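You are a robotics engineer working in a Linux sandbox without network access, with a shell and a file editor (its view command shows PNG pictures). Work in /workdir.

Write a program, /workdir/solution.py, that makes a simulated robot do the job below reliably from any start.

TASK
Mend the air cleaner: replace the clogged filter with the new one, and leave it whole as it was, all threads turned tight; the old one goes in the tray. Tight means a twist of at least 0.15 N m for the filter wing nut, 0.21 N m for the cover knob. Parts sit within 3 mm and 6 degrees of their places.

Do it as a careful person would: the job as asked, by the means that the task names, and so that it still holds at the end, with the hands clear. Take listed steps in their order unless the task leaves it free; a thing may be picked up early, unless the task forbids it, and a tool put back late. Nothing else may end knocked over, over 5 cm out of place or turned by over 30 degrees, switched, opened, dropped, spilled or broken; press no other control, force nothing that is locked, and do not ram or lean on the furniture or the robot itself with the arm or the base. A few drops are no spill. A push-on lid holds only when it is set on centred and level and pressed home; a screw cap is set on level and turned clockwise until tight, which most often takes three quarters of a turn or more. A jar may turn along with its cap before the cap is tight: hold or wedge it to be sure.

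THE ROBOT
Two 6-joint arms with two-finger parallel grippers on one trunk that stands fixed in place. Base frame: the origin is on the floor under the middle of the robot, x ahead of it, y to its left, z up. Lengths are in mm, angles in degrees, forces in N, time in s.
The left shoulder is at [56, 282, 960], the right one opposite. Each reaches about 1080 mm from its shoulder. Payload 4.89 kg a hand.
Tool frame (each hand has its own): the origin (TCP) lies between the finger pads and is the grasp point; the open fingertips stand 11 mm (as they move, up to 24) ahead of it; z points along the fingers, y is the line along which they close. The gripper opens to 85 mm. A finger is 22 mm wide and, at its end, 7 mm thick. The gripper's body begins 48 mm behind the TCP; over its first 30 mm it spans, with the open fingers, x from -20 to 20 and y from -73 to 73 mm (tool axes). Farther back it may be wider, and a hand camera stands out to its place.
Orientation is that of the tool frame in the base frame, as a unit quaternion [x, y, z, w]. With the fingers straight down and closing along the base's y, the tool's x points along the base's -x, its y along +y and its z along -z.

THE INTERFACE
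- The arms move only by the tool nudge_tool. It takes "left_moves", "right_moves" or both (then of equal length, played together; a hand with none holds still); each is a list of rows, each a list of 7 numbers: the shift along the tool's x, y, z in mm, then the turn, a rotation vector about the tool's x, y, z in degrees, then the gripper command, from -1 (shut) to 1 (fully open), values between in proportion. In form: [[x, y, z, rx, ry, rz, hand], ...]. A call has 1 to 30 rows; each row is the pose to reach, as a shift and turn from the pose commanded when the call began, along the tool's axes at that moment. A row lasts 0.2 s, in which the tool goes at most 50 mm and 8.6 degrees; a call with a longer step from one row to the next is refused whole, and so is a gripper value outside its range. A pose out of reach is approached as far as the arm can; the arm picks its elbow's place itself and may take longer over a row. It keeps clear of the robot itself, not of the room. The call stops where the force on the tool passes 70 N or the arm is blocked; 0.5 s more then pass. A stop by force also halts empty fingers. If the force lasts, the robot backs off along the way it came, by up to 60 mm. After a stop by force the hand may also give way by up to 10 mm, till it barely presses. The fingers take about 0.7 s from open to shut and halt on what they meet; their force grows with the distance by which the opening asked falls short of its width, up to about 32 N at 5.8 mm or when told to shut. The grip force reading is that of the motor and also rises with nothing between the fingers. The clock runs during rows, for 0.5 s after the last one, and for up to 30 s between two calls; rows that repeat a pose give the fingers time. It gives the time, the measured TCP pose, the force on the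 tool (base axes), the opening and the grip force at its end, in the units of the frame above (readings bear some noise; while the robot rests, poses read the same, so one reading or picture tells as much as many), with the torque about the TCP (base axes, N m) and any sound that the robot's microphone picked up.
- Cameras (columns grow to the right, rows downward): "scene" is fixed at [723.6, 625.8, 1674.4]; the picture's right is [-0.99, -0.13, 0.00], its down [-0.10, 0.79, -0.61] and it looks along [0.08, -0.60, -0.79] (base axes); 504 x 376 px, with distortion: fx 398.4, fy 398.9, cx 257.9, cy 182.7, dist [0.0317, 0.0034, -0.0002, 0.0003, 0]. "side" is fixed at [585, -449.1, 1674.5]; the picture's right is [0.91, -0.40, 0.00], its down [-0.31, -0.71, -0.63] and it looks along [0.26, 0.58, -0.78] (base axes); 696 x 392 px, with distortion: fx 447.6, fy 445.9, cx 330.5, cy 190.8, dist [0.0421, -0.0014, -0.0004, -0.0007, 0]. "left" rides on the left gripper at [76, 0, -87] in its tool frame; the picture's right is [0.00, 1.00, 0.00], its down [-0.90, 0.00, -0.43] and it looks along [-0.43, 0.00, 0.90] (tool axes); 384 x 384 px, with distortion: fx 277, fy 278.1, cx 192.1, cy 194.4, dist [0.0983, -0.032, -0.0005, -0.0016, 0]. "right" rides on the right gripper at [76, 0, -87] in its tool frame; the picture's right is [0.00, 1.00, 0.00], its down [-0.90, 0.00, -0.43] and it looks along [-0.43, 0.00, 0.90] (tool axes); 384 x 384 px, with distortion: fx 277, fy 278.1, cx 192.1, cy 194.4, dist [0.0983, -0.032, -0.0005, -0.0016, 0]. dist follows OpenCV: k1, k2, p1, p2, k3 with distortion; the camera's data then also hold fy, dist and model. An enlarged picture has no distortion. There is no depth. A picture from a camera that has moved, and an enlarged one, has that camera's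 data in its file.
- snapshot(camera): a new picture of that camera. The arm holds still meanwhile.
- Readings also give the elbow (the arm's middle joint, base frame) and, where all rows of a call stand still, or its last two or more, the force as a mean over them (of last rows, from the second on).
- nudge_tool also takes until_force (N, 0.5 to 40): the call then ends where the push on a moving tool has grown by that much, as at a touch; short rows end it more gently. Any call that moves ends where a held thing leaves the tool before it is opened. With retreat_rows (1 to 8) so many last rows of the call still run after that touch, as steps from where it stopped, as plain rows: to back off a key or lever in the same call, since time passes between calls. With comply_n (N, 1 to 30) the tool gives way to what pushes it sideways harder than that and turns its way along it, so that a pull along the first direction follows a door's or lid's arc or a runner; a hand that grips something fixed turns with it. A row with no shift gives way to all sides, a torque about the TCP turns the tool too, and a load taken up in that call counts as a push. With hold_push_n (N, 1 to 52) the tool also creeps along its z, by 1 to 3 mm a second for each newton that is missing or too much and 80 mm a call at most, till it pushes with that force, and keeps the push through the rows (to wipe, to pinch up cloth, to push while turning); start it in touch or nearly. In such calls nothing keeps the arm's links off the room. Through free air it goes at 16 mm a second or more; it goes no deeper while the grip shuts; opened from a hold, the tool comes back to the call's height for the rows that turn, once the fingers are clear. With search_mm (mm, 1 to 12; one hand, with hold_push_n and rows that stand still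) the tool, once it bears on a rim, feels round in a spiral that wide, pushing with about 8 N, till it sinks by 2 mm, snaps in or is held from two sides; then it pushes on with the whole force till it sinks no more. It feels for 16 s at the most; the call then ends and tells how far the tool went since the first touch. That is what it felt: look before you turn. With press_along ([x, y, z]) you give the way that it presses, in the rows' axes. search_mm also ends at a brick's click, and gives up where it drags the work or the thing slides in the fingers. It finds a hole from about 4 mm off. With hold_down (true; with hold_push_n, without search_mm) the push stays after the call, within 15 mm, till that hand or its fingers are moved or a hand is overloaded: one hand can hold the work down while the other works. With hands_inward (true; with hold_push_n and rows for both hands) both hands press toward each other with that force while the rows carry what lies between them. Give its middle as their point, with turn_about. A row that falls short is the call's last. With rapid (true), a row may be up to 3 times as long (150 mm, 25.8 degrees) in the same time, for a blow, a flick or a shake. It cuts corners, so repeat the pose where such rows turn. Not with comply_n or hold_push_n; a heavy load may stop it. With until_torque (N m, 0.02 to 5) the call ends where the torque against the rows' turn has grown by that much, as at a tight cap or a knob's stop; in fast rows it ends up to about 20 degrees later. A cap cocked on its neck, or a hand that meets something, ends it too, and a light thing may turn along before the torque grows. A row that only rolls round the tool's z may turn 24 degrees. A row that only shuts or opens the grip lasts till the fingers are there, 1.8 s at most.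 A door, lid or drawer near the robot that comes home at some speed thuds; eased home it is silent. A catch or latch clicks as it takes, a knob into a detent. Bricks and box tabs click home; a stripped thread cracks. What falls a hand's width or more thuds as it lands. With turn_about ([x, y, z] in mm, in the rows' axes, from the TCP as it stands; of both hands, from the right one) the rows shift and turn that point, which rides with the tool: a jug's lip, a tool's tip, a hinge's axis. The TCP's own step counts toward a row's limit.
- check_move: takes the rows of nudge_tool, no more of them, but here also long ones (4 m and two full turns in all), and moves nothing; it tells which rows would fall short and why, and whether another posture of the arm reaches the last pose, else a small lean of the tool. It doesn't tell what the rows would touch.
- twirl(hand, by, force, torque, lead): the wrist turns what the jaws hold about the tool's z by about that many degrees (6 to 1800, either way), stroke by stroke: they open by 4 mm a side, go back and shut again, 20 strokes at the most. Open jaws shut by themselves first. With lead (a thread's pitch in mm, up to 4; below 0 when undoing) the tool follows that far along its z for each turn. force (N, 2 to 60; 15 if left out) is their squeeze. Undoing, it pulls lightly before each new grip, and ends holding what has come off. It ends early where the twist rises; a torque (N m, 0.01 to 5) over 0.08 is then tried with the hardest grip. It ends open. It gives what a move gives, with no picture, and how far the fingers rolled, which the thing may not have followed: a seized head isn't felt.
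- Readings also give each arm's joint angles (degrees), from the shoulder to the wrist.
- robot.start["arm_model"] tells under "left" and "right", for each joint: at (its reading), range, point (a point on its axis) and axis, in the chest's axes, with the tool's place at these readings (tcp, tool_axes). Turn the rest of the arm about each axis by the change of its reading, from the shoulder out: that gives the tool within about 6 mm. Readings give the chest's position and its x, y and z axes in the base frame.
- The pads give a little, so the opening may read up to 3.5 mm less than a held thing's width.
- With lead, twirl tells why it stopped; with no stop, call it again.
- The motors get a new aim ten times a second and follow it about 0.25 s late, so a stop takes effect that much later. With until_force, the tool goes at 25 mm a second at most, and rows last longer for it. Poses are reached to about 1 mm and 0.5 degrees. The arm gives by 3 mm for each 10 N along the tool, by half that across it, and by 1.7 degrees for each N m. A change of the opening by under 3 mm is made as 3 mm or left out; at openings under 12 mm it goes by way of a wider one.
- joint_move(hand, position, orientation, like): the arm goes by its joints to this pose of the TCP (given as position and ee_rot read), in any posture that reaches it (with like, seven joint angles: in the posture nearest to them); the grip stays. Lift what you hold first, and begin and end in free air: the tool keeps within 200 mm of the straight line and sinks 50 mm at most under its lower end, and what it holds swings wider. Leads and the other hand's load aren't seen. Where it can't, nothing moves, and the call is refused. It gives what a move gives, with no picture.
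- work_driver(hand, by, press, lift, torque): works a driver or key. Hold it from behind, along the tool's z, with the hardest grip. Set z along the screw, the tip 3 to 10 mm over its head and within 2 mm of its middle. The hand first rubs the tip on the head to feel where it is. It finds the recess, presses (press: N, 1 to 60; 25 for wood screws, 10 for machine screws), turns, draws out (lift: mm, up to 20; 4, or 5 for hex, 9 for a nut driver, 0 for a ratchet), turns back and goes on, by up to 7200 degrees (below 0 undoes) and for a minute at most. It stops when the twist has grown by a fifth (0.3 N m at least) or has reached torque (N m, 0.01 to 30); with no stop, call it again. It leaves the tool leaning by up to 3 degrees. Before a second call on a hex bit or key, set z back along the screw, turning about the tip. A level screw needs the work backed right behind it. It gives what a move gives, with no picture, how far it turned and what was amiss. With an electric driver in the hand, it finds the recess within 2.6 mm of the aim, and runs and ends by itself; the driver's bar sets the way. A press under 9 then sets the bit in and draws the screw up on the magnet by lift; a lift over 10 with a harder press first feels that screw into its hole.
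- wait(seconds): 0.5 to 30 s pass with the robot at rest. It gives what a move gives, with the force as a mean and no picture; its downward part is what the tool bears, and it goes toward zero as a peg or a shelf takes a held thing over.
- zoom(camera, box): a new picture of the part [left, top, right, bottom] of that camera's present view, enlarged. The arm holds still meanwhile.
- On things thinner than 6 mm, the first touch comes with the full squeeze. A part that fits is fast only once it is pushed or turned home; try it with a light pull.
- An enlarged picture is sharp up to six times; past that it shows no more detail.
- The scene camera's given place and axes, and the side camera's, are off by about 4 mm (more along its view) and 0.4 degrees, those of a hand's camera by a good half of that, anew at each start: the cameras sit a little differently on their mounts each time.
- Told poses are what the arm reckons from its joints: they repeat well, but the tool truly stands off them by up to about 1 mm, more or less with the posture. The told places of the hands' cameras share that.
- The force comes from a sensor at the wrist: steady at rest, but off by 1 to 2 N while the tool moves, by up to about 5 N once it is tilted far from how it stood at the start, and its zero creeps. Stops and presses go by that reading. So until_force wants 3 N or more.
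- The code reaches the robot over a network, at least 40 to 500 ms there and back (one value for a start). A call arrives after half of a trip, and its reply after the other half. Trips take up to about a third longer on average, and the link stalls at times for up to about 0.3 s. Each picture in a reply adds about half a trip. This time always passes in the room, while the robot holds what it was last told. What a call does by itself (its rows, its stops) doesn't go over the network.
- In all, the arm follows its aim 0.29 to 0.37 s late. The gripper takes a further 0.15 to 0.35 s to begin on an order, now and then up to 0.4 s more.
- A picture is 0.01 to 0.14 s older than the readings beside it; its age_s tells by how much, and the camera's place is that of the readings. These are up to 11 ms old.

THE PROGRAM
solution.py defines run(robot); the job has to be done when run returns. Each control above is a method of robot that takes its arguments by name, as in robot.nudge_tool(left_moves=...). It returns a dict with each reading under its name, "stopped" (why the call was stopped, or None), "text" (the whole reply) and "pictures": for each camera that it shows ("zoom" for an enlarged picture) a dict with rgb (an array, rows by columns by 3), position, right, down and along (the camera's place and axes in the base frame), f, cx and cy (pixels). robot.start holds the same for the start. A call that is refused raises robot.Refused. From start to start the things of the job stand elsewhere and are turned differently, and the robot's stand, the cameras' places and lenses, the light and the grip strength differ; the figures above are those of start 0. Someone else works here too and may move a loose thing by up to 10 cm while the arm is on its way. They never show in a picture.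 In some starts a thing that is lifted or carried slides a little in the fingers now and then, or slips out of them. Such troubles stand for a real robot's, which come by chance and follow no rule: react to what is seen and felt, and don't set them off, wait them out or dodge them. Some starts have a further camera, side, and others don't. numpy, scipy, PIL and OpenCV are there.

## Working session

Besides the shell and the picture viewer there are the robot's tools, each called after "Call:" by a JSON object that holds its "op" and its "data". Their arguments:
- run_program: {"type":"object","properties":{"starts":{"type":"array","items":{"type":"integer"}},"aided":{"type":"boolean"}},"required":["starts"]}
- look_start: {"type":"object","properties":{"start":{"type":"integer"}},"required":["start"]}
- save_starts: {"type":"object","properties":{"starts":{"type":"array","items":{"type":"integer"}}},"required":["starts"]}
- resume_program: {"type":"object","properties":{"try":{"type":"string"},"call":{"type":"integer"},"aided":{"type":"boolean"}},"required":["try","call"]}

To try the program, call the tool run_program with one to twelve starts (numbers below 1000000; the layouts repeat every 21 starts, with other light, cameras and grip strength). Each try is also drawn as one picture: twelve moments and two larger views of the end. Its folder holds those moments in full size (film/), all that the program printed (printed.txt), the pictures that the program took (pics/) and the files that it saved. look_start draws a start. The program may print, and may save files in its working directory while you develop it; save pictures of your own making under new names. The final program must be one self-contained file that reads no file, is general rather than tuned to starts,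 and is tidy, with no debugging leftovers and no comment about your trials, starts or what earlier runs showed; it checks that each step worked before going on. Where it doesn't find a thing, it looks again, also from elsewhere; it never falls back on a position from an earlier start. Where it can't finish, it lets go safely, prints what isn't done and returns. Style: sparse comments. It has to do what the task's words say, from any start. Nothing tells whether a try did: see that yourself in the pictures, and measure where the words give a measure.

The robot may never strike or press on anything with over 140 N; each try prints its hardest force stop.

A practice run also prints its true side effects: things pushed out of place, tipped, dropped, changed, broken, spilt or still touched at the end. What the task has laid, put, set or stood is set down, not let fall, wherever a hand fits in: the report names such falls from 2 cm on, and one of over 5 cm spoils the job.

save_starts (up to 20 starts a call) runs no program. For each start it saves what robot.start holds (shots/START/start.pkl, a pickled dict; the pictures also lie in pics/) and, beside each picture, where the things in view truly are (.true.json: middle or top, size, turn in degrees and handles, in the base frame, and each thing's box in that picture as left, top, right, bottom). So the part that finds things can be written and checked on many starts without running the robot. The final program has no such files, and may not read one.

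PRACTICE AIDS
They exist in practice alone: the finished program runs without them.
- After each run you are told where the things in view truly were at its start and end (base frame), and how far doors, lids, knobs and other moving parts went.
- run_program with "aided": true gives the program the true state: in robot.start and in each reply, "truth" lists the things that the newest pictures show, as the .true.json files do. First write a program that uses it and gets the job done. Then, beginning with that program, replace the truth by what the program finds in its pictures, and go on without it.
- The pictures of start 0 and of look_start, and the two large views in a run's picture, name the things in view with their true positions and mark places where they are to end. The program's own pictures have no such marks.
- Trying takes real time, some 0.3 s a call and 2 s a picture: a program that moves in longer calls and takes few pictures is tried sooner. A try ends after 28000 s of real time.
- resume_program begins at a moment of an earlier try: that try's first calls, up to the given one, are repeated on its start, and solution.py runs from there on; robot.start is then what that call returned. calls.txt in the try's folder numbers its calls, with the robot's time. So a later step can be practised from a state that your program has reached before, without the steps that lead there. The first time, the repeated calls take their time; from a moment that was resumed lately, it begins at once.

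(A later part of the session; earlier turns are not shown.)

Call:
{"op": "run_program", "data": {"starts": [0,1,2], "aided": true}}

```text
start 0: the program ran to its end; ended at 68 s after 48 calls; force stops 0; side effects: none; picture: runs/017_start0/film.png
truly, at the start (base frame, mm): new filter middle [664.0, 53.0, 765.0], turned -56.0 degrees; air cleaner cover middle [820.0, 150.0, 893.0], turned -90.0 degrees; cover knob middle [820.0, 150.0, 943.0], turned -90.0 degrees; scrap pan top [799.0, -69.0, 744.0], turned 74.0 degrees
truly, at the end (base frame, mm): new filter middle [664.0, 53.0, 765.0], turned -56.0 degrees; air cleaner cover middle [820.0, 150.0, 893.0], turned -90.0 degrees; cover knob middle [820.0, 150.0, 943.0], turned -90.0 degrees; scrap pan top [799.0, -69.0, 744.0], turned 74.0 degrees
38 the looks at the knob don't agree; trying again.
42 the knob doesn't show clearly; trying again.
44 the knob doesn't show clearly; trying again.
46 the knob doesn't show clearly; trying again.
48 the knob doesn't show clearly; trying again.
50 the knob doesn't show clearly; trying again.
52 the knob doesn't show clearly; trying again.
54 the knob doesn't show clearly; trying again.
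56 the knob doesn't show clearly; trying again.
58 the knob doesn't show clearly; trying again.
60 the knob doesn't show clearly; trying again.
62 the knob doesn't show clearly; trying again.
62 Not finished: too many tries with the knob.
cpu 6

start 1: the program ran to its end; ended at 827 s after 485 calls; force stops 0; side effects: none; picture: runs/017_start1/film.png
truly, at the start (base frame, mm): new filter middle [818.0, 73.0, 765.0], turned 129.0 degrees; air cleaner cover middle [820.0, 150.0, 893.0], turned -90.0 degrees; cover knob middle [820.0, 150.0, 943.0], turned -90.0 degrees; scrap pan top [860.0, -160.0, 744.0], turned -90.0 degrees
truly, at the end (base frame, mm): new filter middle [819.0, 150.0, 883.0], turned 84.0 degrees; air cleaner cover middle [846.0, 340.0, 769.0], turned -126.0 degrees; filter wing nut middle [820.0, 150.0, 917.0], turned 141.0 degrees; cover knob middle [720.0, 390.0, 749.0], turned 45.0 degrees; clogged filter middle [858.0, -161.0, 769.0], turned -75.0 degrees; scrap pan top [860.0, -160.0, 744.0], turned -90.0 degrees
466 the clogged filter slipped out of the fingers; trying again.
571 searched new filter
790 the cover slipped out of the fingers; trying again.
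821 Not finished: the cover can't be found.
cpu 19

start 2: the program ran to its end; ended at 615 s after 391 calls; force stops 0; side effects: none; picture: runs/017_start2/film.png
truly, at the start (base frame, mm): new filter middle [847.0, -95.0, 765.0], turned 7.0 degrees; air cleaner cover middle [820.0, -150.0, 893.0], turned -90.0 degrees; cover knob middle [820.0, -150.0, 943.0], turned -90.0 degrees; scrap pan top [802.0, -274.0, 744.0], turned 116.0 degrees
truly, at the end (base frame, mm): new filter middle [847.0, -95.0, 765.0], turned 7.0 degrees; air cleaner cover middle [809.0, -471.0, 781.0], turned -90.0 degrees; filter wing nut middle [689.0, -721.0, 749.0], turned -15.0 degrees; cover knob middle [690.0, -421.0, 749.0], turned 45.0 degrees; clogged filter middle [805.0, -275.0, 769.0], turned -90.0 degrees; scrap pan top [802.0, -274.0, 744.0], turned 116.0 degrees
451 the hand met something beside the new filter; trying again.
466 the hand met something beside the new filter; trying again.
477 the hand met something beside the new filter; trying again.
493 the hand met something beside the new filter; trying again.
508 the hand met something beside the new filter; trying again.
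524 the hand met something beside the new filter; trying again.
539 the hand met something beside the new filter; trying again.
554 the hand met something beside the new filter; trying again.
568 the hand met something beside the new filter; trying again.
582 the hand met something beside the new filter; trying again.
596 the hand met something beside the new filter; trying again.
610 the hand met something beside the new filter; trying again.
610 Not finished: too many tries with the new filter.
cpu 24
```

```bash
cd /workdir && head -36 runs/017_start0/trace.txt | cut -c1-210; echo; grep -v "^ *[0-9.]* *play" runs/017_start1/trace.txt | cut -c1-200 | sed -n 1,100p
```

```text
   2.1     play l 5 [ 640.  170. 1150.    0.    0.] at [ 639.8  169.9 1149.3] 0 w 85.2 Fz 0.1 Mz 0.0  
   3.8     play r 3 [ 640. -170. 1150.    0.    0.] at [ 640.2 -169.5 1149.4] 0 w 85.2 Fz 0.1 Mz 0.0  
   3.8 > find air cleaner
   3.8   snap#0 left
   3.8   inspect#1 left air cleaner [822.7 151.  900.8] yaw 3 tilt 0 moved [ 3.1  1.4 -1.2] q 0.62 true [820.0, 150.0, 893.0] yaw -90.0 tilt 0
   3.8   snap#2 left
   3.8   snap#3 right
   3.8   snap#4 scene
   3.8 > find new filter
   3.8   snap#5 left
   3.8   inspect#6 left new filter [667.   54.5 763.7] yaw -4 tilt 0 moved [ 0.6  0.1 -0. ] q 0.73 true [664.0, 53.0, 765.0] yaw -56.0 tilt 0
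   3.8 > find tray
   3.8   snap#7 left
   3.8   inspect#8 left tray [801.4 -67.  751.3] yaw 74 tilt 0 moved [-1.8  1.1  0.1] q 0.57 true [799.0, -69.0, 752.0] yaw 74.0 tilt 0
   3.8 > measure_stud 
  16.1     play r 8 [ 450. -420. 1150.    0.    0.] at [ 449.6 -419.7 1150.1] 0 w 85.2 Fz -0.2 Mz 0.01  
  18.0     play l 4 [ 752.8  151.1 1060.8    0.     0. ] at [ 753.1  151.1 1061.2] 0 w 85.2 Fz -1.0 Mz 0.0  
  18.0   inspect#9 left knob [821.8 150.6 942.8] yaw 1 tilt 0 moved [-1.  -0.4  1.1] q 0.78 true [820.0, 150.0, 943.0] yaw -90.0 tilt 0
  23.1     play l 16 [ 821.8  150.6 1001.8  120.     0. ] at [ 822.1  150.8 1002.4] 120 w 85.2 Fz -0.5 Mz 0.02  
  23.1   inspect#10 left knob [817.3 151.7 942.8] yaw -3 tilt 0 moved [-4.5  1.  -0. ] q 0.77 true [820.0, 150.0, 943.0] yaw -90.0 tilt 0
  26.3     play l 6 [ 821.8  150.6 1001.8    0.     0. ] at [ 821.4  150.9 1001.9] 0 w 85.2 Fz -0.9 Mz 0.0  
  26.3   inspect#11 left knob [821.6 150.7 942.8] yaw -1 tilt 0 moved [ 4.3 -1.  -0. ] q 0.75 true [820.0, 150.0, 943.0] yaw -90.0 tilt 0
  29.4     play l 6 [ 821.8  150.6 1001.8 -120.     0. ] at [ 821.7  150.1 1002.1] -120 w 85.2 Fz -0.7 Mz 0.01  
  29.4   inspect#12 left knob [818.5 147.5 942.8] yaw 2 tilt 0 moved [-3.1 -3.2 -0. ] q 0.79 true [820.0, 150.0, 943.0] yaw -90.0 tilt 0
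  32.3     play l 1 [ 821.8  150.6 1001.8 -120.     0. ] at [ 822.7  150.3 1001.8] -120 w 0.0 Fz -0.5 Mz 0.0  
  33.6     play l 1 [ 818.9  148.3  996.8 -120.     0. ] at [819.1 147.9 996.5] -120 w 0.0 Fz 0.7 Mz -0.01  
  36.6     play l 15 [ 818.9  148.3  951.8 -120.     0. ] at [819.  148.3 976.2] -120 w 0.0 Fz 1.0 Mz 0.01 {'until_force': 4} stopped in row 9 (left hand): the force on the tool changed by as much as was asked;
  37.9     play l 1 [ 818.9  148.3  997.2 -120.     0. ] at [819.2 148.2 997.1] -120 w 0.0 Fz -0.5 Mz 0.0  
  37.9 PRINT the looks at the knob don't agree; trying again.
  37.9 > measure_stud 
  42.2     play l 15 [ 748.9  148.3 1062.2    0.     0. ] at [ 748.7  148.4 1062.3] 0 w 0.0 Fz -0.5 Mz 0.0  
  42.2   inspect#13 left knob [818.5 147.5 942.8] yaw 2 tilt 0 moved [0. 0. 0.] q 0.0 true [820.0, 150.0, 943.0] yaw -90.0 tilt 0
  42.2 PRINT the knob doesn't show clearly; trying again.
  42.2 > measure_stud 
  44.3     play l 1 [ 748.9  148.3 1062.2    0.     0. ] at [ 748.7  148.3 1062.2] 0 w 0.0 Fz -0.7 Mz -0.01  
  44.3   inspect#14 left knob [818.5 147.5 942.8] yaw 2 tilt 0 moved [0. 0. 0.] q 0.0 true [820.0, 150.0, 943.0] yaw -90.0 tilt 0

   4.0 > find air cleaner
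   4.0   snap#0 left
   4.0   inspect#1 left air cleaner [817.8 151.9 901.6] yaw -5 tilt 0 moved [-0.2  0.1 -0.4] q 0.67 true [820.0, 150.0, 893.0] yaw -90.0 tilt 0
   4.0   snap#2 left
   4.0   snap#3 right
   4.0   snap#4 scene
   4.0 > find new filter
   4.0   snap#5 left
   4.0   inspect#6 left new filter [815.4  74.7 764.5] yaw -1 tilt 0 moved [ 1.9  0.  -0. ] q 0.76 true [818.0, 73.0, 765.0] yaw 129.0 tilt 0
   4.0 > find tray
   4.0   snap#7 left
   4.0   inspect#8 left tray [1157.7  197.6  752.1] yaw 79 tilt 0 moved [23.5 -8.8 -0. ] q 0.13 
   4.0   inspect#9 left tray [1193.1  -20.1  752.1] yaw 87 tilt 0 moved [14.4 -0.9 -0. ] q 0.24 
   4.0   inspect#10 left tray [973.8  85.4 752.1] yaw 61 tilt 0 moved [0.8 0.2 0. ] q 0.25 
   4.0   snap#11 right
   4.0   inspect#12 right tray [ 860.1 -161.7  752.2] yaw 0 tilt 0 moved [1.9 0.2 0.1] q 0.56 
   4.0 > measure_stud 
  17.5   inspect#13 left knob [817.4 151.7 942.5] yaw 0 tilt 0 moved [-0.4 -0.2 -0. ] q 0.86 true [820.0, 150.0, 943.0] yaw -90.0 tilt 0
  21.7   inspect#14 left knob [819.  149.  942.5] yaw -2 tilt 0 moved [ 1.5 -2.7 -0. ] q 0.87 true [820.0, 150.0, 943.0] yaw -90.0 tilt 0
  24.1   inspect#15 left knob [817.6 151.6 942.5] yaw -2 tilt 0 moved [-1.4  2.7 -0. ] q 0.83 true [820.0, 150.0, 943.0] yaw -90.0 tilt 0
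  26.4   inspect#16 left knob [820.4 151.7 942.5] yaw 4 tilt 0 moved [ 2.8  0.1 -0. ] q 0.87 true [820.0, 150.0, 943.0] yaw -90.0 tilt 0
  34.2 STUD [819.  150.8 739.4] 0 [-0.77, 1.12, 0.0, 0.05, 0.03, -0.01, 0.29]
  34.2 > lift_off knob
 177.3 > free_spot  [719.  390.8 739.4] knob
 177.3 > set_down left [720.  390.  739.4]
 189.5   inspect#17 left knob [718.9 391.  748.4] yaw 1 tilt 0 moved [-1.4  0.7 -0. ] q 0.75 true [720.0, 390.0, 749.0] yaw 45.0 tilt 0
 189.5 > lift_off cover
 206.9 > free_spot  [719.  390.8 739.4] cover
 206.9 > set_down left [840.  430.  739.4]
 216.2   inspect#18 left cover [841.5 430.4 780.3] yaw -3 tilt 0 moved [ 0.2 -0.1 -0.1] q 0.84 true [843.0, 430.0, 781.0] yaw -90.0 tilt 0
 216.2 > lift_off wing nut
 216.2 > spot_on_stud wing nut
 219.0   inspect#19 left wing nut [819.  150.9 915.9] yaw 90 tilt 0 moved [ 0.   0.1 -1. ] q 0.62 true [820.0, 150.0, 917.0] yaw -90.0 tilt 0
 431.8 > free_spot  [719.  390.8 739.4] wing nut
 431.8 > set_down left [690.  280.  739.4]
 443.0   inspect#20 left wing nut [690.6 281.1 748.9] yaw 165 tilt 0 moved [-1.1  0.8 -0. ] q 0.71 true [692.0, 280.0, 749.0] yaw 165.0 tilt 0
 443.0 > lift_off clogged filter
 461.0 > free_spot  [819.  150.8 739.4] clogged filter
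 461.0 > set_down left [700.  -10.  739.4]
 466.3 PRINT the clogged filter slipped out of the fingers; trying again.
 466.3 > relocate clogged filter
 468.4 > find clogged filter
 468.4   snap#21 left
 468.4   inspect#22 left clogged filter [698.  -22.7 764.2] yaw 2 tilt 0 moved [ 1.8 -0.2 -0.1] q 0.78 true [700.0, -24.0, 765.0] yaw -75.0 tilt 0
 468.4 > pick clogged filter 
 480.6   inspect#23 right clogged filter [701.5 -24.5 764.4] yaw 2 tilt 1 moved [ 3.6 -1.7  0.2] q 0.77 true [700.0, -24.0, 765.0] yaw -75.0 tilt 0
 487.8   inspect#24 right clogged filter [701.9 -24.3 764.5] yaw 1 tilt 1 moved [0.5 0.2 0.2] q 0.79 true [700.0, -24.0, 765.0] yaw -75.0 tilt 0
 493.8   inspect#25 right tray [ 859.3 -161.1  752. ] yaw 0 tilt 0 moved [-0.8  0.6  0.1] q 0.45 true [860.0, -160.0, 752.0] yaw -90.0 tilt 0
 493.8 > set_down right [ 859.3 -161.1  743.5]
 501.1   inspect#26 right clogged filter [ 859.5 -161.5  768.4] yaw 0 tilt 0 moved [ 0.1 -0.7  0. ] q 0.71 true [858.0, -161.0, 769.0] yaw -75.0 tilt 0
 501.1   inspect#27 right tray [ 858.9 -163.4  752.2] yaw 0 tilt 0 moved [-0.4 -2.3  0.1] q 0.46 true [860.0, -160.0, 752.0] yaw -90.0 tilt 0
 501.1 > pick new filter 
 511.7   inspect#28 left new filter [815.8  73.1 764.3] yaw 4 tilt 0 moved [ 0.3 -1.5 -0. ] q 0.75 true [818.0, 73.0, 765.0] yaw 129.0 tilt 0
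 516.7   inspect#29 left new filter [815.7  72.7 764. ] yaw 4 tilt 0 moved [ 0.  -0.3 -0.2] q 0.69 true [818.0, 73.0, 765.0] yaw 129.0 tilt 0
 521.1 > free_spot  [803.5  61.2 801.6] new filter
 521.1 > set_down left [710.  -20.  739.4]
 528.7   inspect#30 left new filter [710.4 -19.7 764.2] yaw -39 tilt 0 moved [ 0.1  0.4 -0.1] q 0.66 true [712.0, -20.0, 765.0] yaw 84.0 tilt 0
 528.7 > pick new filter 
 530.4   inspect#31 left new filter [710.1 -19.5 764.2] yaw -35 tilt 0 moved [-0.2  0.2 -0. ] q 0.74 true [712.0, -20.0, 765.0] yaw 84.0 tilt 0
 537.5   inspect#32 left new filter [710.  -19.6 764.1] yaw -36 tilt 1 moved [-0.1 -0.1 -0.1] q 0.79 true [712.0, -20.0, 765.0] yaw 84.0 tilt 0
 541.4 > mount new filter
 545.9   hold#33 True [-0.   0.5 47.6] tilt 1.2 [818.3 151.4 990.6] true [819.0, 151.0, 992.0] yaw 84.0 tilt 1
 570.6        time: 570.6
left_position: [818.5, 150.3, 904.4]
left_ee_rot: [-0.003, 1.0, -0.001, 0.004]
left_force: [8.7, -4.3, 5.7]
left_mean force: [0.07, -0.03, 6.35]
left_moment: [-0.06, -0.05, 0.02]
left_gripper_width: 46.9
left_grasp_force: 40.1
left_joint angles: [10.0, 47.4, 0.0, 57.6, 105.5, 89.9, 10.3]
left_elbow: [367.1, 359.2, 1246.9]
right_position: [450.0, -419.0, 1149.8]
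right_ee_rot: [0.0, 1.0,
 570.6   hold#34 True [ 0.   0.7 47.7] tilt 1.3 [818.3 151.  881.6] true [819.0, 150.0, 883.0] yaw 84.0 tilt 0
 573.5 > spot_on_stud new filter
 574.8   inspect#35 left new filter [818.4 150.6 882.6] yaw -33 tilt 1 moved [-0.  -0.2  0.3] q 0.73 true [819.0, 150.0, 883.0] yaw 84.0 tilt 0
 574.8 > pick wing nut 
 579.0   inspect#36 left wing nut [690.8 281.  748.9] yaw 165 tilt 0 moved [ 0.2 -0.1 -0. ] q 0.72 true [692.0, 280.0, 749.0] yaw 165.0 tilt 0
 585.5   inspect#37 left wing nut [690.7 281.1 748.9] yaw 165 tilt 0 moved [-0.2  0.1 -0. ] q 0.85 true [692.0, 280.0, 749.0] yaw 165.0 tilt 0
 589.5 > mount wing nut
 593.7   hold#38 True [-1.1  0.6 25.9] tilt 0.1 [818.5 150.9 974. ] true [820.0, 150.0, 975.0] yaw 179.0 tilt 0
 602.8 > tighten wing nut
 768.4 TIGHT wing nut
 768.4 > spot_on_stud wing nut
 771.9   inspect#39 left wing nut [819.1 150.7 915.6] yaw 141 tilt 0 moved [ 0.2 -0.1 -1.3] q 0.63 true [820.0, 150.0, 917.0] yaw 141.0 tilt 0
 771.9 > pick cover 
 776.7   inspect#40 left cover [841.4 430.5 780.4] yaw -2 tilt 0 moved [-0.1  0.1  0. ] q 0.84 true [843.0, 430.0, 781.0] yaw -90.0 tilt 0
 783.9   inspect#41 left cover [841.7 430.6 780.6] yaw 1 tilt 0 moved [0.3 0.  0.2] q 0.76 true [843.0, 430.0, 781.0] yaw -90.0 tilt 0
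 788.0 > mount cover
 789.9 PRINT the cover slipped out of the fingers; trying again.
 789.9 > relocate cover
 792.1 > find cover
 792.1   snap#42 left
 792.1   inspect#43 left cover [985.1 252.  780.4] yaw -5 tilt 0 moved [-1.9 -0.1 -0. ] q 0.32 true [846.0, 340.0, 769.0] yaw -126.0 tilt 90
 792.1   inspect#44 left cover [958.6 266.4 780.4] yaw 0 tilt 0 moved [ -4.  -19.5  -0. ] q 0.27 true [846.0, 340.0, 769.0] yaw -126.0 tilt 90
 792.1   snap#45 scene
 792.1   inspect#46 scene cover [875.6 256.7 780.4] yaw -6 tilt 0 moved [-2.1 -2.9  0. ] q 0.13 true [846.0, 340.0, 769.0] yaw -126.0 tilt 90
 792.1   inspect#47 scene cover [891.2 529.3 780.4] yaw -9 tilt 0 moved [-2.4 15.9 -0. ] q 0.13 true [846.0, 340.0, 769.0] yaw -126.0 tilt 90
 792.1   inspect#48 scene cover [832.7 191.2 780.4] yaw 7 tilt 0 moved [12.1  6.6  0. ] q 0.17 true [846.0, 340.0, 769.0] yaw -126.0 tilt 90
```

```bash
cd /workdir && ls && wc -l src/*.py && cat build.sh && cat src/00_head.py src/10_vision.py
```

```text
base.py
build.sh
cal.pkl
cal1.py
cal2.py
collect15.py
debug_tail.py
dev.py
eng.py
lg.py
mont.py
pics
runs
shots
solution.py
src
start0
t1.py
t2.py
t3.py
t4.py
t5.py
t6.py
t7.py
t8.py
t_motion.py
v
   65 src/00_head.py
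  238 src/10_vision.py
   69 src/20_parts.py
  180 src/30_arm.py
  125 src/40_job.py
  348 src/50_steps.py
 1025 total
#!/bin/bash
cd /workdir; cat src/*.py > solution.py
[ "$1" = final ] || cat debug_tail.py $2 >> solution.py
python3 -c "import ast;ast.parse(open('solution.py').read());exec(open('solution.py').read())" && wc -l solution.py
"""Replace an air cleaner's filter: undo knob, cover and wing nut, swap the filter, build it up again.

Parts are found by fitting edge models to the pictures. Heights in the models count from the table top.
A stance of a hand is [x, y, z, yaw, lean]; a positive lean tips the fingers away from the camera's side.
"""
import functools
import itertools
from typing import NamedTuple

import cv2
import numpy as np
from scipy.spatial import ConvexHull
from scipy.spatial.transform import Rotation as Rot

UP = np.array([0.0, 0.0, 1.0])
PAD = 80            # border round the edge maps, px
BENCH = 740.0       # first guess of the table's height, until it has been felt
STUD_TOP = 206.0
TIGHT = 0.45        # N m
SURE = 0.42         # share of a model's edges that a picture has to show


class Mishap(Exception):
    """A step went wrong in a way that another look and another try may mend."""


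class Unfinished(Exception):
    """The job can't be finished."""


def unit(v):
    return v / np.maximum(np.linalg.norm(v, axis=-1, keepdims=True), 1e-9)


def turned(yaw, pitch=0.0):
    return Rot.from_euler('ZY', [yaw, pitch], degrees=True).as_matrix()


def apart(a, b):
    return np.hypot(a[..., 0] - b[..., 0], a[..., 1] - b[..., 1])


class Pose(NamedTuple):
    R: np.ndarray
    t: np.ndarray

    def __call__(self, points):
        return points @ self.R.T + self.t

    def __matmul__(self, other):
        return Pose(self.R @ other.R, self(other.t))

    def inverse(self):
        return Pose(self.R.T, -self.R.T @ self.t)

    def shifted(self, by):
        return Pose(self.R, self.t + by)

    @property
    def yaw(self):
        return np.degrees(np.arctan2(-self.R[0, 1], self.R[1, 1]))

    @property
    def tilt(self):
        return np.degrees(np.arccos(np.clip(self.R[2, 2], -1, 1)))


def ring(r, z, n=32):
    a = np.arange(n) * 2 * np.pi / n
    return np.c_[r * np.cos(a), r * np.sin(a), np.full(n, z)]


def lathe(*profile):
    return np.vstack([ring(r, z) for r, z in profile])


def block(xs, ys, zs):
    return np.array(list(itertools.product(xs, ys, zs)), float)


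def faces(points):
    return np.unique(ConvexHull(points).equations.round(5), axis=0)


def hidden(planes, eye, points):
    """Which points a convex body, given by its face planes, hides from the eye."""
    a = planes[:, :3] @ eye + planes[:, 3]
    b = points @ planes[:, :3].T + planes[:, 3] + 0.15
    t = a / np.where(np.abs(a - b) < 1e-9, 1e-9, a - b)
    enter = np.where(a > b, t, 0).max(1)
    leave = np.where(a < b, t, 1).min(1)
    return np.maximum(enter, 0) < np.minimum(leave, 1)


class Shape:
    """Convex pieces with points along their edges; rims are the (radius, height, facing) of holes."""

    def __init__(self, pieces, rims=(), spacing=1.5):
        self.pieces, self.corners, rows = pieces, np.vstack(pieces), []
        self.planes = [faces(piece) for piece in pieces]
        self.middle = UP * self.corners[:, 2].max() / 2
        self.radius = np.linalg.norm(self.corners - self.middle, axis=1).max()
        for piece in pieces:
            hull = ConvexHull(piece)
            for i, k in itertools.product(range(len(hull.simplices)), range(3)):
                j = hull.neighbors[i, k]
                normals = hull.equations[[i, j], :3]
                if j > i and normals[0] @ normals[1] < 0.9999:
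                    a, b = piece[np.delete(hull.simplices[i], k)]
                    n = max(1, round(np.linalg.norm(b - a) / spacing))
                    rows += [[a + (b - a) * (m + 0.5) / n, unit(b - a), *normals] for m in range(n)]
        for r, z, facing in rims:
            rows += [[p, np.cross(UP, p) / r, UP * facing, UP * facing] for p in ring(r, z, 24)]
        self.points, self.tangents, self.face_a, self.face_b = np.array(rows).transpose(1, 0, 2)
        bend = (self.face_a * self.face_b).sum(1)
        self.sharp = (bend < 0.75) | (bend == 1)

    def edges(self, view, pose):
        """Indices of the edge points that the shape itself doesn't hide."""
        eye = pose.inverse()(view.position)
        a = ((eye - self.points) * self.face_a).sum(1) > 0
        b = ((eye - self.points) * self.face_b).sum(1) > 0
        i = np.flatnonzero((a ^ b) | (a & self.sharp))
        for planes in self.planes:
            i = i[~hidden(planes, eye, self.points[i])]
        return i


class View:
    """A picture with its camera. Lens is the camera's error: shift (3), turn (3), focal length (%)."""

    def __init__(self, picture, lens, screens=()):
        self.picture, self.rgb, self.screens = picture, picture['rgb'], screens
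        self.size = np.array(self.rgb.shape[1::-1])
        self.centre = np.array([picture['cx'], picture['cy']])
        self.dist = np.array(picture.get('dist', (0, 0, 0, 0)), float)
        self.calibrate(lens)

    def calibrate(self, lens):
        told = np.array([self.picture[k] for k in ('right', 'down', 'along')])
        self.lens = lens
        self.position = self.picture['position'] + lens[:3] @ told
        self.axes = Rot.from_rotvec(lens[3:6], degrees=True).as_matrix() @ told
        self.f = np.array([self.picture['f'], self.picture.get('fy', self.picture['f'])]) * (1 + lens[6] / 100)

    def shrunk(self, k):
        small = dict(self.picture, rgb=cv2.resize(self.rgb, None, fx=k, fy=k, interpolation=cv2.INTER_AREA))
        small.update({key: small[key] * k for key in ('f', 'fy') if key in small})
        small['cx'], small['cy'] = (self.centre + 0.5) * k - 0.5
        return View(small, self.lens, self.screens)

    def project(self, points):
        q = (points - self.position) @ self.axes.T
        xy = q[..., :2] / np.maximum(q[..., 2:], 1.0)
        r2 = np.minimum((xy ** 2).sum(-1, keepdims=True), 1.2)
        k1, k2, p1, p2 = self.dist[:4]
        p = np.array([p2, p1])
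        return self.centre + self.f * (xy * (1 + k1 * r2 + k2 * r2 ** 2 + 2 * (xy @ p)[..., None]) + r2 * p)

    def at_height(self, pixel, z):
        xy = cv2.undistortPoints(((pixel - self.centre) / self.f).reshape(1, 1, 2), np.eye(3), self.dist)
        ray = np.append(xy, 1) @ self.axes
        return self.position + ray * (z - self.position[2]) / min(ray[2], -0.05)

    def scale(self, point):
        return self.f[0] / max((point - self.position) @ self.axes[2], 1.0)

    def shows(self, points):
        uv = self.project(points)
        ok = ((uv > 3) & (uv < self.size - 4)).all(-1)
        for planes in self.screens:
            ok &= ~hidden(planes, self.position, points)
        return ok

    def tones_at(self, points):
        return sample(self.tones, self.project(points))

    def tones(self):
        """Log brightness, greenness and warmth."""
        r, g, b = cv2.split(cv2.GaussianBlur(np.log(self.rgb.astype(np.float32) + 6), (0, 0), 0.9))
        return cv2.merge([(r + g + b) / 3, 3 * (g - (r + b) / 2), 1.2 * (r - b)])

    def edge_maps(self):
        """For eight directions, how much more an edge stands out near each pixel than round about."""
        gx, gy = cv2.Sobel(self.tones, -1, 1, 0, scale=0.25), cv2.Sobel(self.tones, -1, 0, 1, scale=0.25)
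        slopes = [np.linalg.norm(gx * np.cos(a) + gy * np.sin(a), axis=-1) for a in np.arange(8) * np.pi / 8]
        maps = [edginess(slopes[k], slopes[k - 4]).astype(np.float32) for k in range(8)]
        maps = [(m + cv2.dilate(m, None)) / 2 for m in maps]
        return np.array([np.pad(m - 0.7 * cv2.GaussianBlur(m, (0, 0), 6), (PAD, 2 * PAD)) for m in maps])


def edginess(across, lengthwise):
    strength = np.maximum(across - 1.5 * lengthwise, 0) ** 2
    return strength / (strength + 0.07 ** 2)


def sample(image, uv):
    flat = np.ascontiguousarray(uv, np.float32).reshape(-1, uv.shape[-2], 2)
    out = cv2.remap(image, flat, None, cv2.INTER_LINEAR, borderMode=cv2.BORDER_REPLICATE)
    return out.reshape(*uv.shape[:-1], *image.shape[2:])


def outline(view, shape, pose, i):
    """Pixels of these edge points and the edges' directions there."""
    uv = view.project(pose(shape.points[i]))
    return uv, unit(view.project(pose(shape.points[i] + shape.tangents[i])) - uv)


def match_edges(view, shape, pose, i, reach):
    """For each edge point: the normal in the picture, the best edge pixel along it, and its merit."""
    uv, along = outline(view, shape, pose, i)
    normal = along[:, ::-1] * [1, -1]
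    steps = np.arange(-np.ceil(2 * reach) - 2, np.ceil(2 * reach) + 2.1, 0.5)
    line = uv[:, None] + steps[:, None] * normal[:, None]
    profile = np.stack([sample(view.tones, line + k * along[:, None]) for k in (-2, -1, 0, 1, 2)])
    across = np.linalg.norm((profile[:, :, 4:] - profile[:, :, :-4]).mean(0), axis=-1)
    lengthwise = np.linalg.norm((profile[3:] - profile[:2]).mean(0), axis=-1)[:, 3:-3] * 2 / 3
    a, b, c = across[:, :-2], across[:, 1:-1], across[:, 2:]
    offset = steps[3:-3] + 0.25 * (a - c) / np.minimum(a - 2 * b + c, -1e-6)
    merit = edginess(b, lengthwise) * ((b > a) & (b >= c)) * np.exp(-0.5 * (offset / reach) ** 2)
    best = (np.arange(len(i)), (merit * b ** 0.3).argmax(1))
    return normal, uv + normal * np.where(merit[best] > 0, offset[best], 0)[:, None], merit[best]


def fit(views, shape, pose, spread, axes=np.eye(3)):
    """Refine a pose; gives it and the share of the shape's edges that the pictures bear out.

    Spread is the doubt in shift and turn along the axes; with seven more numbers the lens is refined too.
    """
    spread = np.array(spread, float)
    pivot = pose(shape.middle)

    def place(x):
        turn = Rot.from_rotvec(axes @ x[3:6], degrees=True).as_matrix()
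        return Pose(turn @ pose.R, pivot + axes @ x[:3] + turn @ (pose.t - pivot))

    def misfit(x, view, i, normal, pixels):
        if len(x) > 6:
            view.calibrate(x[6:])
        return ((view.project(place(x)(shape.points[i])) - pixels) * normal).sum(1)

    x = np.zeros(len(spread))
    for reach in np.geomspace(shape.radius / 16, 0.45, 6):
        stiffness, pull, merits = np.diag(spread ** -2), x / spread ** 2, []
        for view in views:
            if len(x) > 6:
                view.calibrate(x[6:])
            edges = shape.edges(view, place(x))
            i = edges[view.shows(place(x)(shape.points[edges]))]
            if len(i) < max(20, 0.4 * len(edges)):
                return pose, 0.0
            scale = view.scale(pivot)
            normal, pixels, merit = match_edges(view, shape, place(x), i, max(0.8, reach * scale))
            miss = misfit(x, view, i, normal, pixels)
            slope = np.stack([misfit(x + 0.01 * e, view, i, normal, pixels) - miss for e in np.eye(len(x))]) / 0.01
            weighed = slope * merit / max(scale * reach, 0.8) ** 2
            stiffness, pull = stiffness + weighed @ slope.T, pull + weighed @ miss
            merits.append(merit.mean())
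        x = x - np.linalg.solve(stiffness, pull)
    if len(x) > 6:
        for view in views:
            view.calibrate(x[6:])
    return place(x), float(np.mean(merits))


def score_map(view, shape, rest, centre, radius):
    """How well the shape, shifted level from rest, suits the edges with its middle at each pixel."""
    tile = min(int(view.f[0] / 10) + 1, 48)
    windows = np.lib.stride_tricks.sliding_window_view(view.edge_maps, (tile, tile), (1, 2))
    score, middle = np.zeros(view.size[::-1] + tile), rest(shape.middle)
    for u, v in itertools.product(range(0, view.size[0], tile), range(0, view.size[1], tile)):
        pixel = np.array([u, v]) + tile / 2
        spot = view.at_height(pixel, middle[2])
        if apart(spot, centre) < radius + tile / view.scale(spot) and view.position[2] > middle[2] + 60:
            pose = rest.shifted(spot - middle)
            i = shape.edges(view, pose)
            uv, along = outline(view, shape, pose, i[::1 + len(i) // 90])
            du, dv = np.clip(np.rint(uv - pixel), -PAD, PAD).astype(int).T
            direction = np.rint(np.arctan2(-along[:, 0], along[:, 1]) * 8 / np.pi).astype(int) % 8
            score[v:v + tile, u:u + tile] = windows[direction, v + PAD + dv, u + PAD + du].mean(0)
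    return score


def search(view, shape, rests, centre, radius, count):
    """Scores and poses, best first, that differ from one of rests by a level shift and lie near centre."""
    view = view.shrunk(min(1.0, 32 / (shape.radius * view.scale(view.at_height(view.size / 2, rests[0].t[2])))))
    peaks = []
    for rest in rests:
        score = score_map(view, shape, rest, centre, radius)
        tops = np.argwhere((score == cv2.dilate(score, None)) & (score > 0.15))
        peaks += [(score[v, u], np.array([u, v]), rest) for v, u in tops]
    found, gap = [], min(radius / 10, 0.6 * shape.radius)
    for score, pixel, rest in sorted(peaks, key=lambda peak: -peak[0]):
        middle = rest(shape.middle)
        spot = view.at_height(pixel, middle[2])
        fresh = all(apart(spot, pose(shape.middle)) > gap for _, pose in found)
        if fresh and apart(spot, centre) < radius and view.shows(spot[None])[0]:
            found.append((score, rest.shifted(spot - middle)))
        if len(found) == count:
            break
    return found
```

```bash
cd /workdir && cat src/20_parts.py src/30_arm.py
```

```text
def wing(sign):
    corners = [(5.5, 1.5), (14.5, 5.5), (19, 12.5), (17.5, 19), (12, 19), (5.5, 9.5)]
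    return np.array([(sign * x, y, z) for x, z in corners for y in (-1.9, 1.9)])


def rounded_square(half, r, z):
    corner = ring(r, z, 16)
    return corner + np.sign(corner.round(6)) * [half - r, half - r, 0]


KNOB = Shape([lathe((16.2, 5.6), (16.2, 15.6), (14.1, 18)), lathe((8, 0), (8, 6.5))])
COVER = Shape([lathe((29.1, 0), (29.1, 75.5), (27.6, 80.2), (3.6, 82))], [(3.6, 82, 1), (27, 0, -1)])
FILTER = Shape([lathe((23.8, 0), (23.1, 46.5)), lathe((23.8, 46), (23.6, 49.8))], [(3.9, 49.8, 1), (14, 0, -1)])
NUT = Shape([lathe((8.4, 0.4), (8.5, 8.6)), wing(1), wing(-1)], [(3.5, 8.6, 1), (3.5, 0.4, -1)])
TRAY = Shape([np.vstack([rounded_square(57, 10, 0), rounded_square(60, 12, 25)])], spacing=3)
CLEANER = Shape(COVER.pieces + [piece + UP * 82 for piece in KNOB.pieces])

# Upright cylinders (x, y, radius, foot, top) round the engine; x runs from the stud to the crankshaft.
ENGINE = np.array([
    (0, 0, 4, 112, STUD_TOP), (0, 0, 34, 104, 118), (0, 0, 26, 58, 104), (0, 0, 18, 36, 58), (45, 0, 20, 66, 92),
    (155, 0, 113, 28, 42), (155, 0, 88, 0, 120), (155, 0, 103, 120, 178), (155, 0, 82, 178, 212),
    (155, 110, 55, 45, 145), (155, 160, 45, 45, 135), (135, -135, 45, 85, 185), (195, -135, 45, 85, 185),
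    (10, -40, 12, 70, 100), (35, -65, 14, 70, 100), (65, -90, 16, 72, 110), (90, -110, 18, 78, 120),
    *[(x, y, 25, 0, 30) for x in (72, 110, 150, 190, 230) for y in (-80, 80)]], float)


class Thing:
    """Something to be found; yaws are those at which it looks different."""

    def __init__(self, name, shape, yaws=(0,)):
        self.name, self.shape, self.yaws = name, shape, yaws
        self.pose, self.lost, self.on_stud = None, True, False

    @property
    def middle(self):
        return self.pose(self.shape.middle)

    def rests(self, height):
        return [Pose(turned(yaw), UP * height) for yaw in self.yaws]

    def cylinders(self):
        corners = self.pose(self.shape.corners)
        return [(*self.middle[:2], apart(corners, self.middle).max(), corners[:, 2].min(), corners[:, 2].max())]


class Tray(Thing):
    def cylinders(self):
        rim = [(a, b, 0) for a in np.linspace(-56, 56, 12) for b in (-57, 57)]
        return [(x, y, 5, z, z + 25) for x, y, z in self.pose(np.vstack([rim, np.array(rim)[:, [1, 0, 2]]]))]

    def holds(self, part):
        return np.abs(self.pose.inverse()(part.middle)[:2]).max() < 38


class Part(Thing):
    """A part that goes on the stud, with its foot at the height seat.

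    The jaws take it at its width, their tips as low as bite; thread is the length that it is screwed,
    in strokes from one side of sweep to the other.
    """

    def __init__(self, name, shape, seat, width, opening, bite, thread=0.0, sweep=0, yaws=(0,)):
        super().__init__(name, shape, yaws)
        self.seat, self.width, self.opening, self.bite = seat, width, opening, bite
        self.thread, self.sweep = thread, sweep
        self.height = 2 * shape.middle[2]
        self.grip = bite + fingertip(width)


def fingertip(opening):
    return np.interp(opening, [8, 32, 58, 85], [24.4, 23.3, 19.4, 11])


def tool_pose(stance):
    return Pose(turned(stance[3], 180 - stance[4]), np.array(stance[:3], float))


def backed(stance, by):
    return np.r_[stance[:3] - by * tool_pose(stance).R[:, 2], stance[3:]]


def raised(stance, by):
    return np.r_[stance[:3] + by * UP, stance[3:]]


def between(a, b, step, turn=8.0):
    n = int(np.ceil(max(np.linalg.norm(b[:3] - a[:3]) / step, np.hypot(*(b - a)[3:]) / turn, 1)))
    return [a + (b - a) * k / n for k in range(1, n + 1)]


def hand_balls(opening):
    """Balls (x, y, z, radius) in the tool frame that fill out the fingers, gripper, camera and wrist."""
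    tip, half = fingertip(opening), opening / 2
    pads = [(x, half + 4, tip - back, 5.5) for x in (-6, 6) for back in (5, 15, 25)]
    side = np.array(pads + [(0, half + 14, tip - 42, 15), (0, half + 12, tip - 60, 19), (0, 25, -66, 22)])
    body = [(0, 0, -66, 22), (0, 0, -98, 40), (0, 0, -135, 44), (0, 0, -180, 46), (0, 0, -242, 66),
            (45, 0, -112, 25), (78, 0, -98, 34)]
    return np.vstack([side, side * [1, -1, 1, 1], body])


def clearance(stances, balls, cylinders):
    centres = np.array([tool_pose(stance)(balls[:, :3]) for stance in stances])[:, :, None]
    radial = apart(centres, cylinders) - cylinders[:, 2]
    upright = np.maximum(cylinders[:, 3] - centres[..., 2], centres[..., 2] - cylinders[:, 4])
    gap = np.hypot(np.maximum(radial, 0), np.maximum(upright, 0)) + np.minimum(np.maximum(radial, upright), 0)
    return (gap - balls[:, 3:]).min()


class Arm:
    def __init__(self, robot, side):
        start = robot.start
        self.robot, self.side, self.reading = robot, side, start
        self.model = {key: np.array(value, float) for key, value in start['arm_model'][side].items()}
        self.chest = Pose(np.array(start['chest axes']).T, np.array(start['chest position']))
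        self.sign = np.sign(self.model['point'][0, 1])
        self.home = np.array([450, 420 * self.sign, 1150, 0, 0])
        self.camera = Camera(robot, side, self)
        self.opening, self.held, self.hold = 85.0, None, None
        self.sync()

    def read(self, key):
        return np.array(self.reading[f'{self.side}_{key}'], float)

    @property
    def pose(self):
        return Pose(Rot.from_quat(self.read('ee_rot')).as_matrix(), self.read('position'))

    def sync(self):
        """Count further moves from where the tool is, not from where it was sent."""
        self.aim = R, t = self.pose
        self.stance = np.r_[t, self.aim.yaw, np.degrees(np.arctan2(-R[2, 0], -R[2, 2]))]

    def play(self, stances, **options):
        rows, turn = [], np.zeros(3)
        for stance in stances:
            R, t = self.aim.inverse() @ tool_pose(stance)
            short = Rot.from_matrix(R).as_rotvec(degrees=True)
            turn = min(short, short - 360 * unit(short) * np.any(turn), key=lambda way: np.linalg.norm(way - turn))
            rows.append([*t.tolist(), *turn.tolist(), float(self.opening / 42.5 - 1)])
        self.reading = self.robot.nudge_tool(**{f'{self.side}_moves': rows}, **options)
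        self.stance, self.aim = stances[-1], tool_pose(stances[-1])
        stopped = bool(self.reading['stopped']) or np.linalg.norm(self.aim.t - self.pose.t) > 5
        if stopped:
            self.sync()
        if self.held:
            self.held.pose = self.pose @ self.hold
            if self.read('gripper_width') < self.held.width - 7:
                part, self.held = self.held, None
                part.lost = True
                raise Mishap(f'the {part.name} slipped out of the fingers')
        return stopped

    def move(self, goal, step=40.0, **options):
        """Go straight to a stance; tells whether the move was cut short."""
        goal = np.array(goal, float)
        rolls = np.linalg.norm(np.delete(goal - self.stance, 3)) < 1.5
        stances = between(self.stance, goal, step, 23.0 if rolls and abs(goal[4]) < 0.1 else 8.0)
        return any(self.play(stances[i:i + 30], **options) for i in range(0, len(stances), 30))

    def settle(self, goal):
        for _ in range(4):
            self.sync()
            if np.abs(self.stance - goal).max() < 0.3 or self.move(goal):
                break

    def jaws(self, opening):
        if opening != self.opening:
            self.opening = opening
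            self.play([self.stance])

    def take(self, part):
        """Count the part between the shut jaws as held; they centre it along their line."""
        if abs(self.read('gripper_width') - part.width) > 4.5:
            part.lost = True
            self.jaws(part.opening)
            raise Mishap(f"the jaws didn't close on the {part.name}")
        hold = self.pose.inverse() @ part.pose
        self.held, self.hold = part, hold.shifted([0, -hold(part.shape.middle)[1], 0])
        part.on_stud = False

    def release(self, opening):
        self.held = None
        self.jaws(opening)

    def balls(self):
        if not self.held:
            return hand_balls(self.opening)
        shape = self.held.shape
        points = self.hold(np.vstack([shape.corners[::3], shape.corners[::8] * [0.4, 0.4, 1]]))
        return np.vstack([hand_balls(self.held.width), np.c_[points, np.full(len(points), 8.0)]])

    def screens(self):
        """Face planes of the fingers, which hide things from the hand's camera."""
        half = self.read('gripper_width') / 2
        tip = fingertip(2 * half)
        finger = np.vstack([block((-12, 12), (half - 0.3, half + 9), (tip + 1, tip - 38)),
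                            block((-16, 16), (half + 1, half + 36), (tip - 45, tip - 70))])
        return [faces(self.pose(finger * [1, side, 1])) for side in (1, -1)]

    def reaches(self, stance):
        model, goal = self.model, self.chest.inverse() @ tool_pose(stance)
        margin = np.array([5, 5, 0, 14, 5, 5, 5])
        angles = model['at']
        for _ in range(14):
            link, columns = Pose(np.eye(3), np.zeros(3)), []
            turns = Rot.from_rotvec(model['axis'] * (angles - model['at'])[:, None], degrees=True).as_matrix()
            for turn, point, axis in zip(turns, model['point'], model['axis']):
                columns.append((link(point), link.R @ axis))
                link = link @ Pose(turn, point - turn @ point)
            tool = link @ Pose(model['tool_axes'].T, model['tcp'])
            error = np.r_[goal.t - tool.t, 200 * Rot.from_matrix(goal.R @ tool.R.T).as_rotvec()]
            if np.linalg.norm(error) < 1:
                return True
            points, axes = np.array(columns).transpose(1, 0, 2)
            J = np.c_[np.cross(axes, tool.t - points), 200 * axes]
            change = np.degrees(np.linalg.solve(J @ J.T + 30 * np.eye(7), J @ error))
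            angles = angles + change * min(1, 40 / np.abs(change).max())
            angles = np.clip(angles, model['range'][:, 0] + margin, model['range'][:, 1] - margin)
        return False


class Camera:
    def __init__(self, robot, name, arm=None):
        self.robot, self.name, self.arm = robot, name, arm
        self.lens, self.latest = np.zeros(7), None
        self.first = first = robot.start['pictures'][name]
        self.mount = Pose(np.array([first[k] for k in ('right', 'down', 'along')]).T, np.array(first['position']))
        if arm:
            self.mount = arm.pose.inverse() @ self.mount

    def view(self, picture, subject=None):
        screens = self.arm.screens() if self.arm else []
        if self.arm and self.arm.held not in (None, subject):
            screens.append(faces(self.arm.held.pose(self.arm.held.shape.corners)))
        self.latest = View(picture, self.lens, screens)
        return self.latest

    def snapshot(self):
        return self.view(self.robot.snapshot(camera=self.name)['pictures'][self.name])

    def zoom(self, point, radius, subject=None):
        R, t = self.arm.pose @ self.mount if self.arm else self.mount
        whole = View(dict(self.first, position=t, right=R[:, 0], down=R[:, 1], along=R[:, 2]), self.lens)
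        half = np.clip(1.15 * radius * whole.scale(point), whole.size.min() / 12, whole.size.min() / 2)
        u, v = np.clip(whole.project(point), half, whole.size - half)
        reply = self.robot.zoom(camera=self.name, box=[int(u - half), int(v - half), int(u + half), int(v + half)])
        return self.view(reply['pictures']['zoom'], subject)
```

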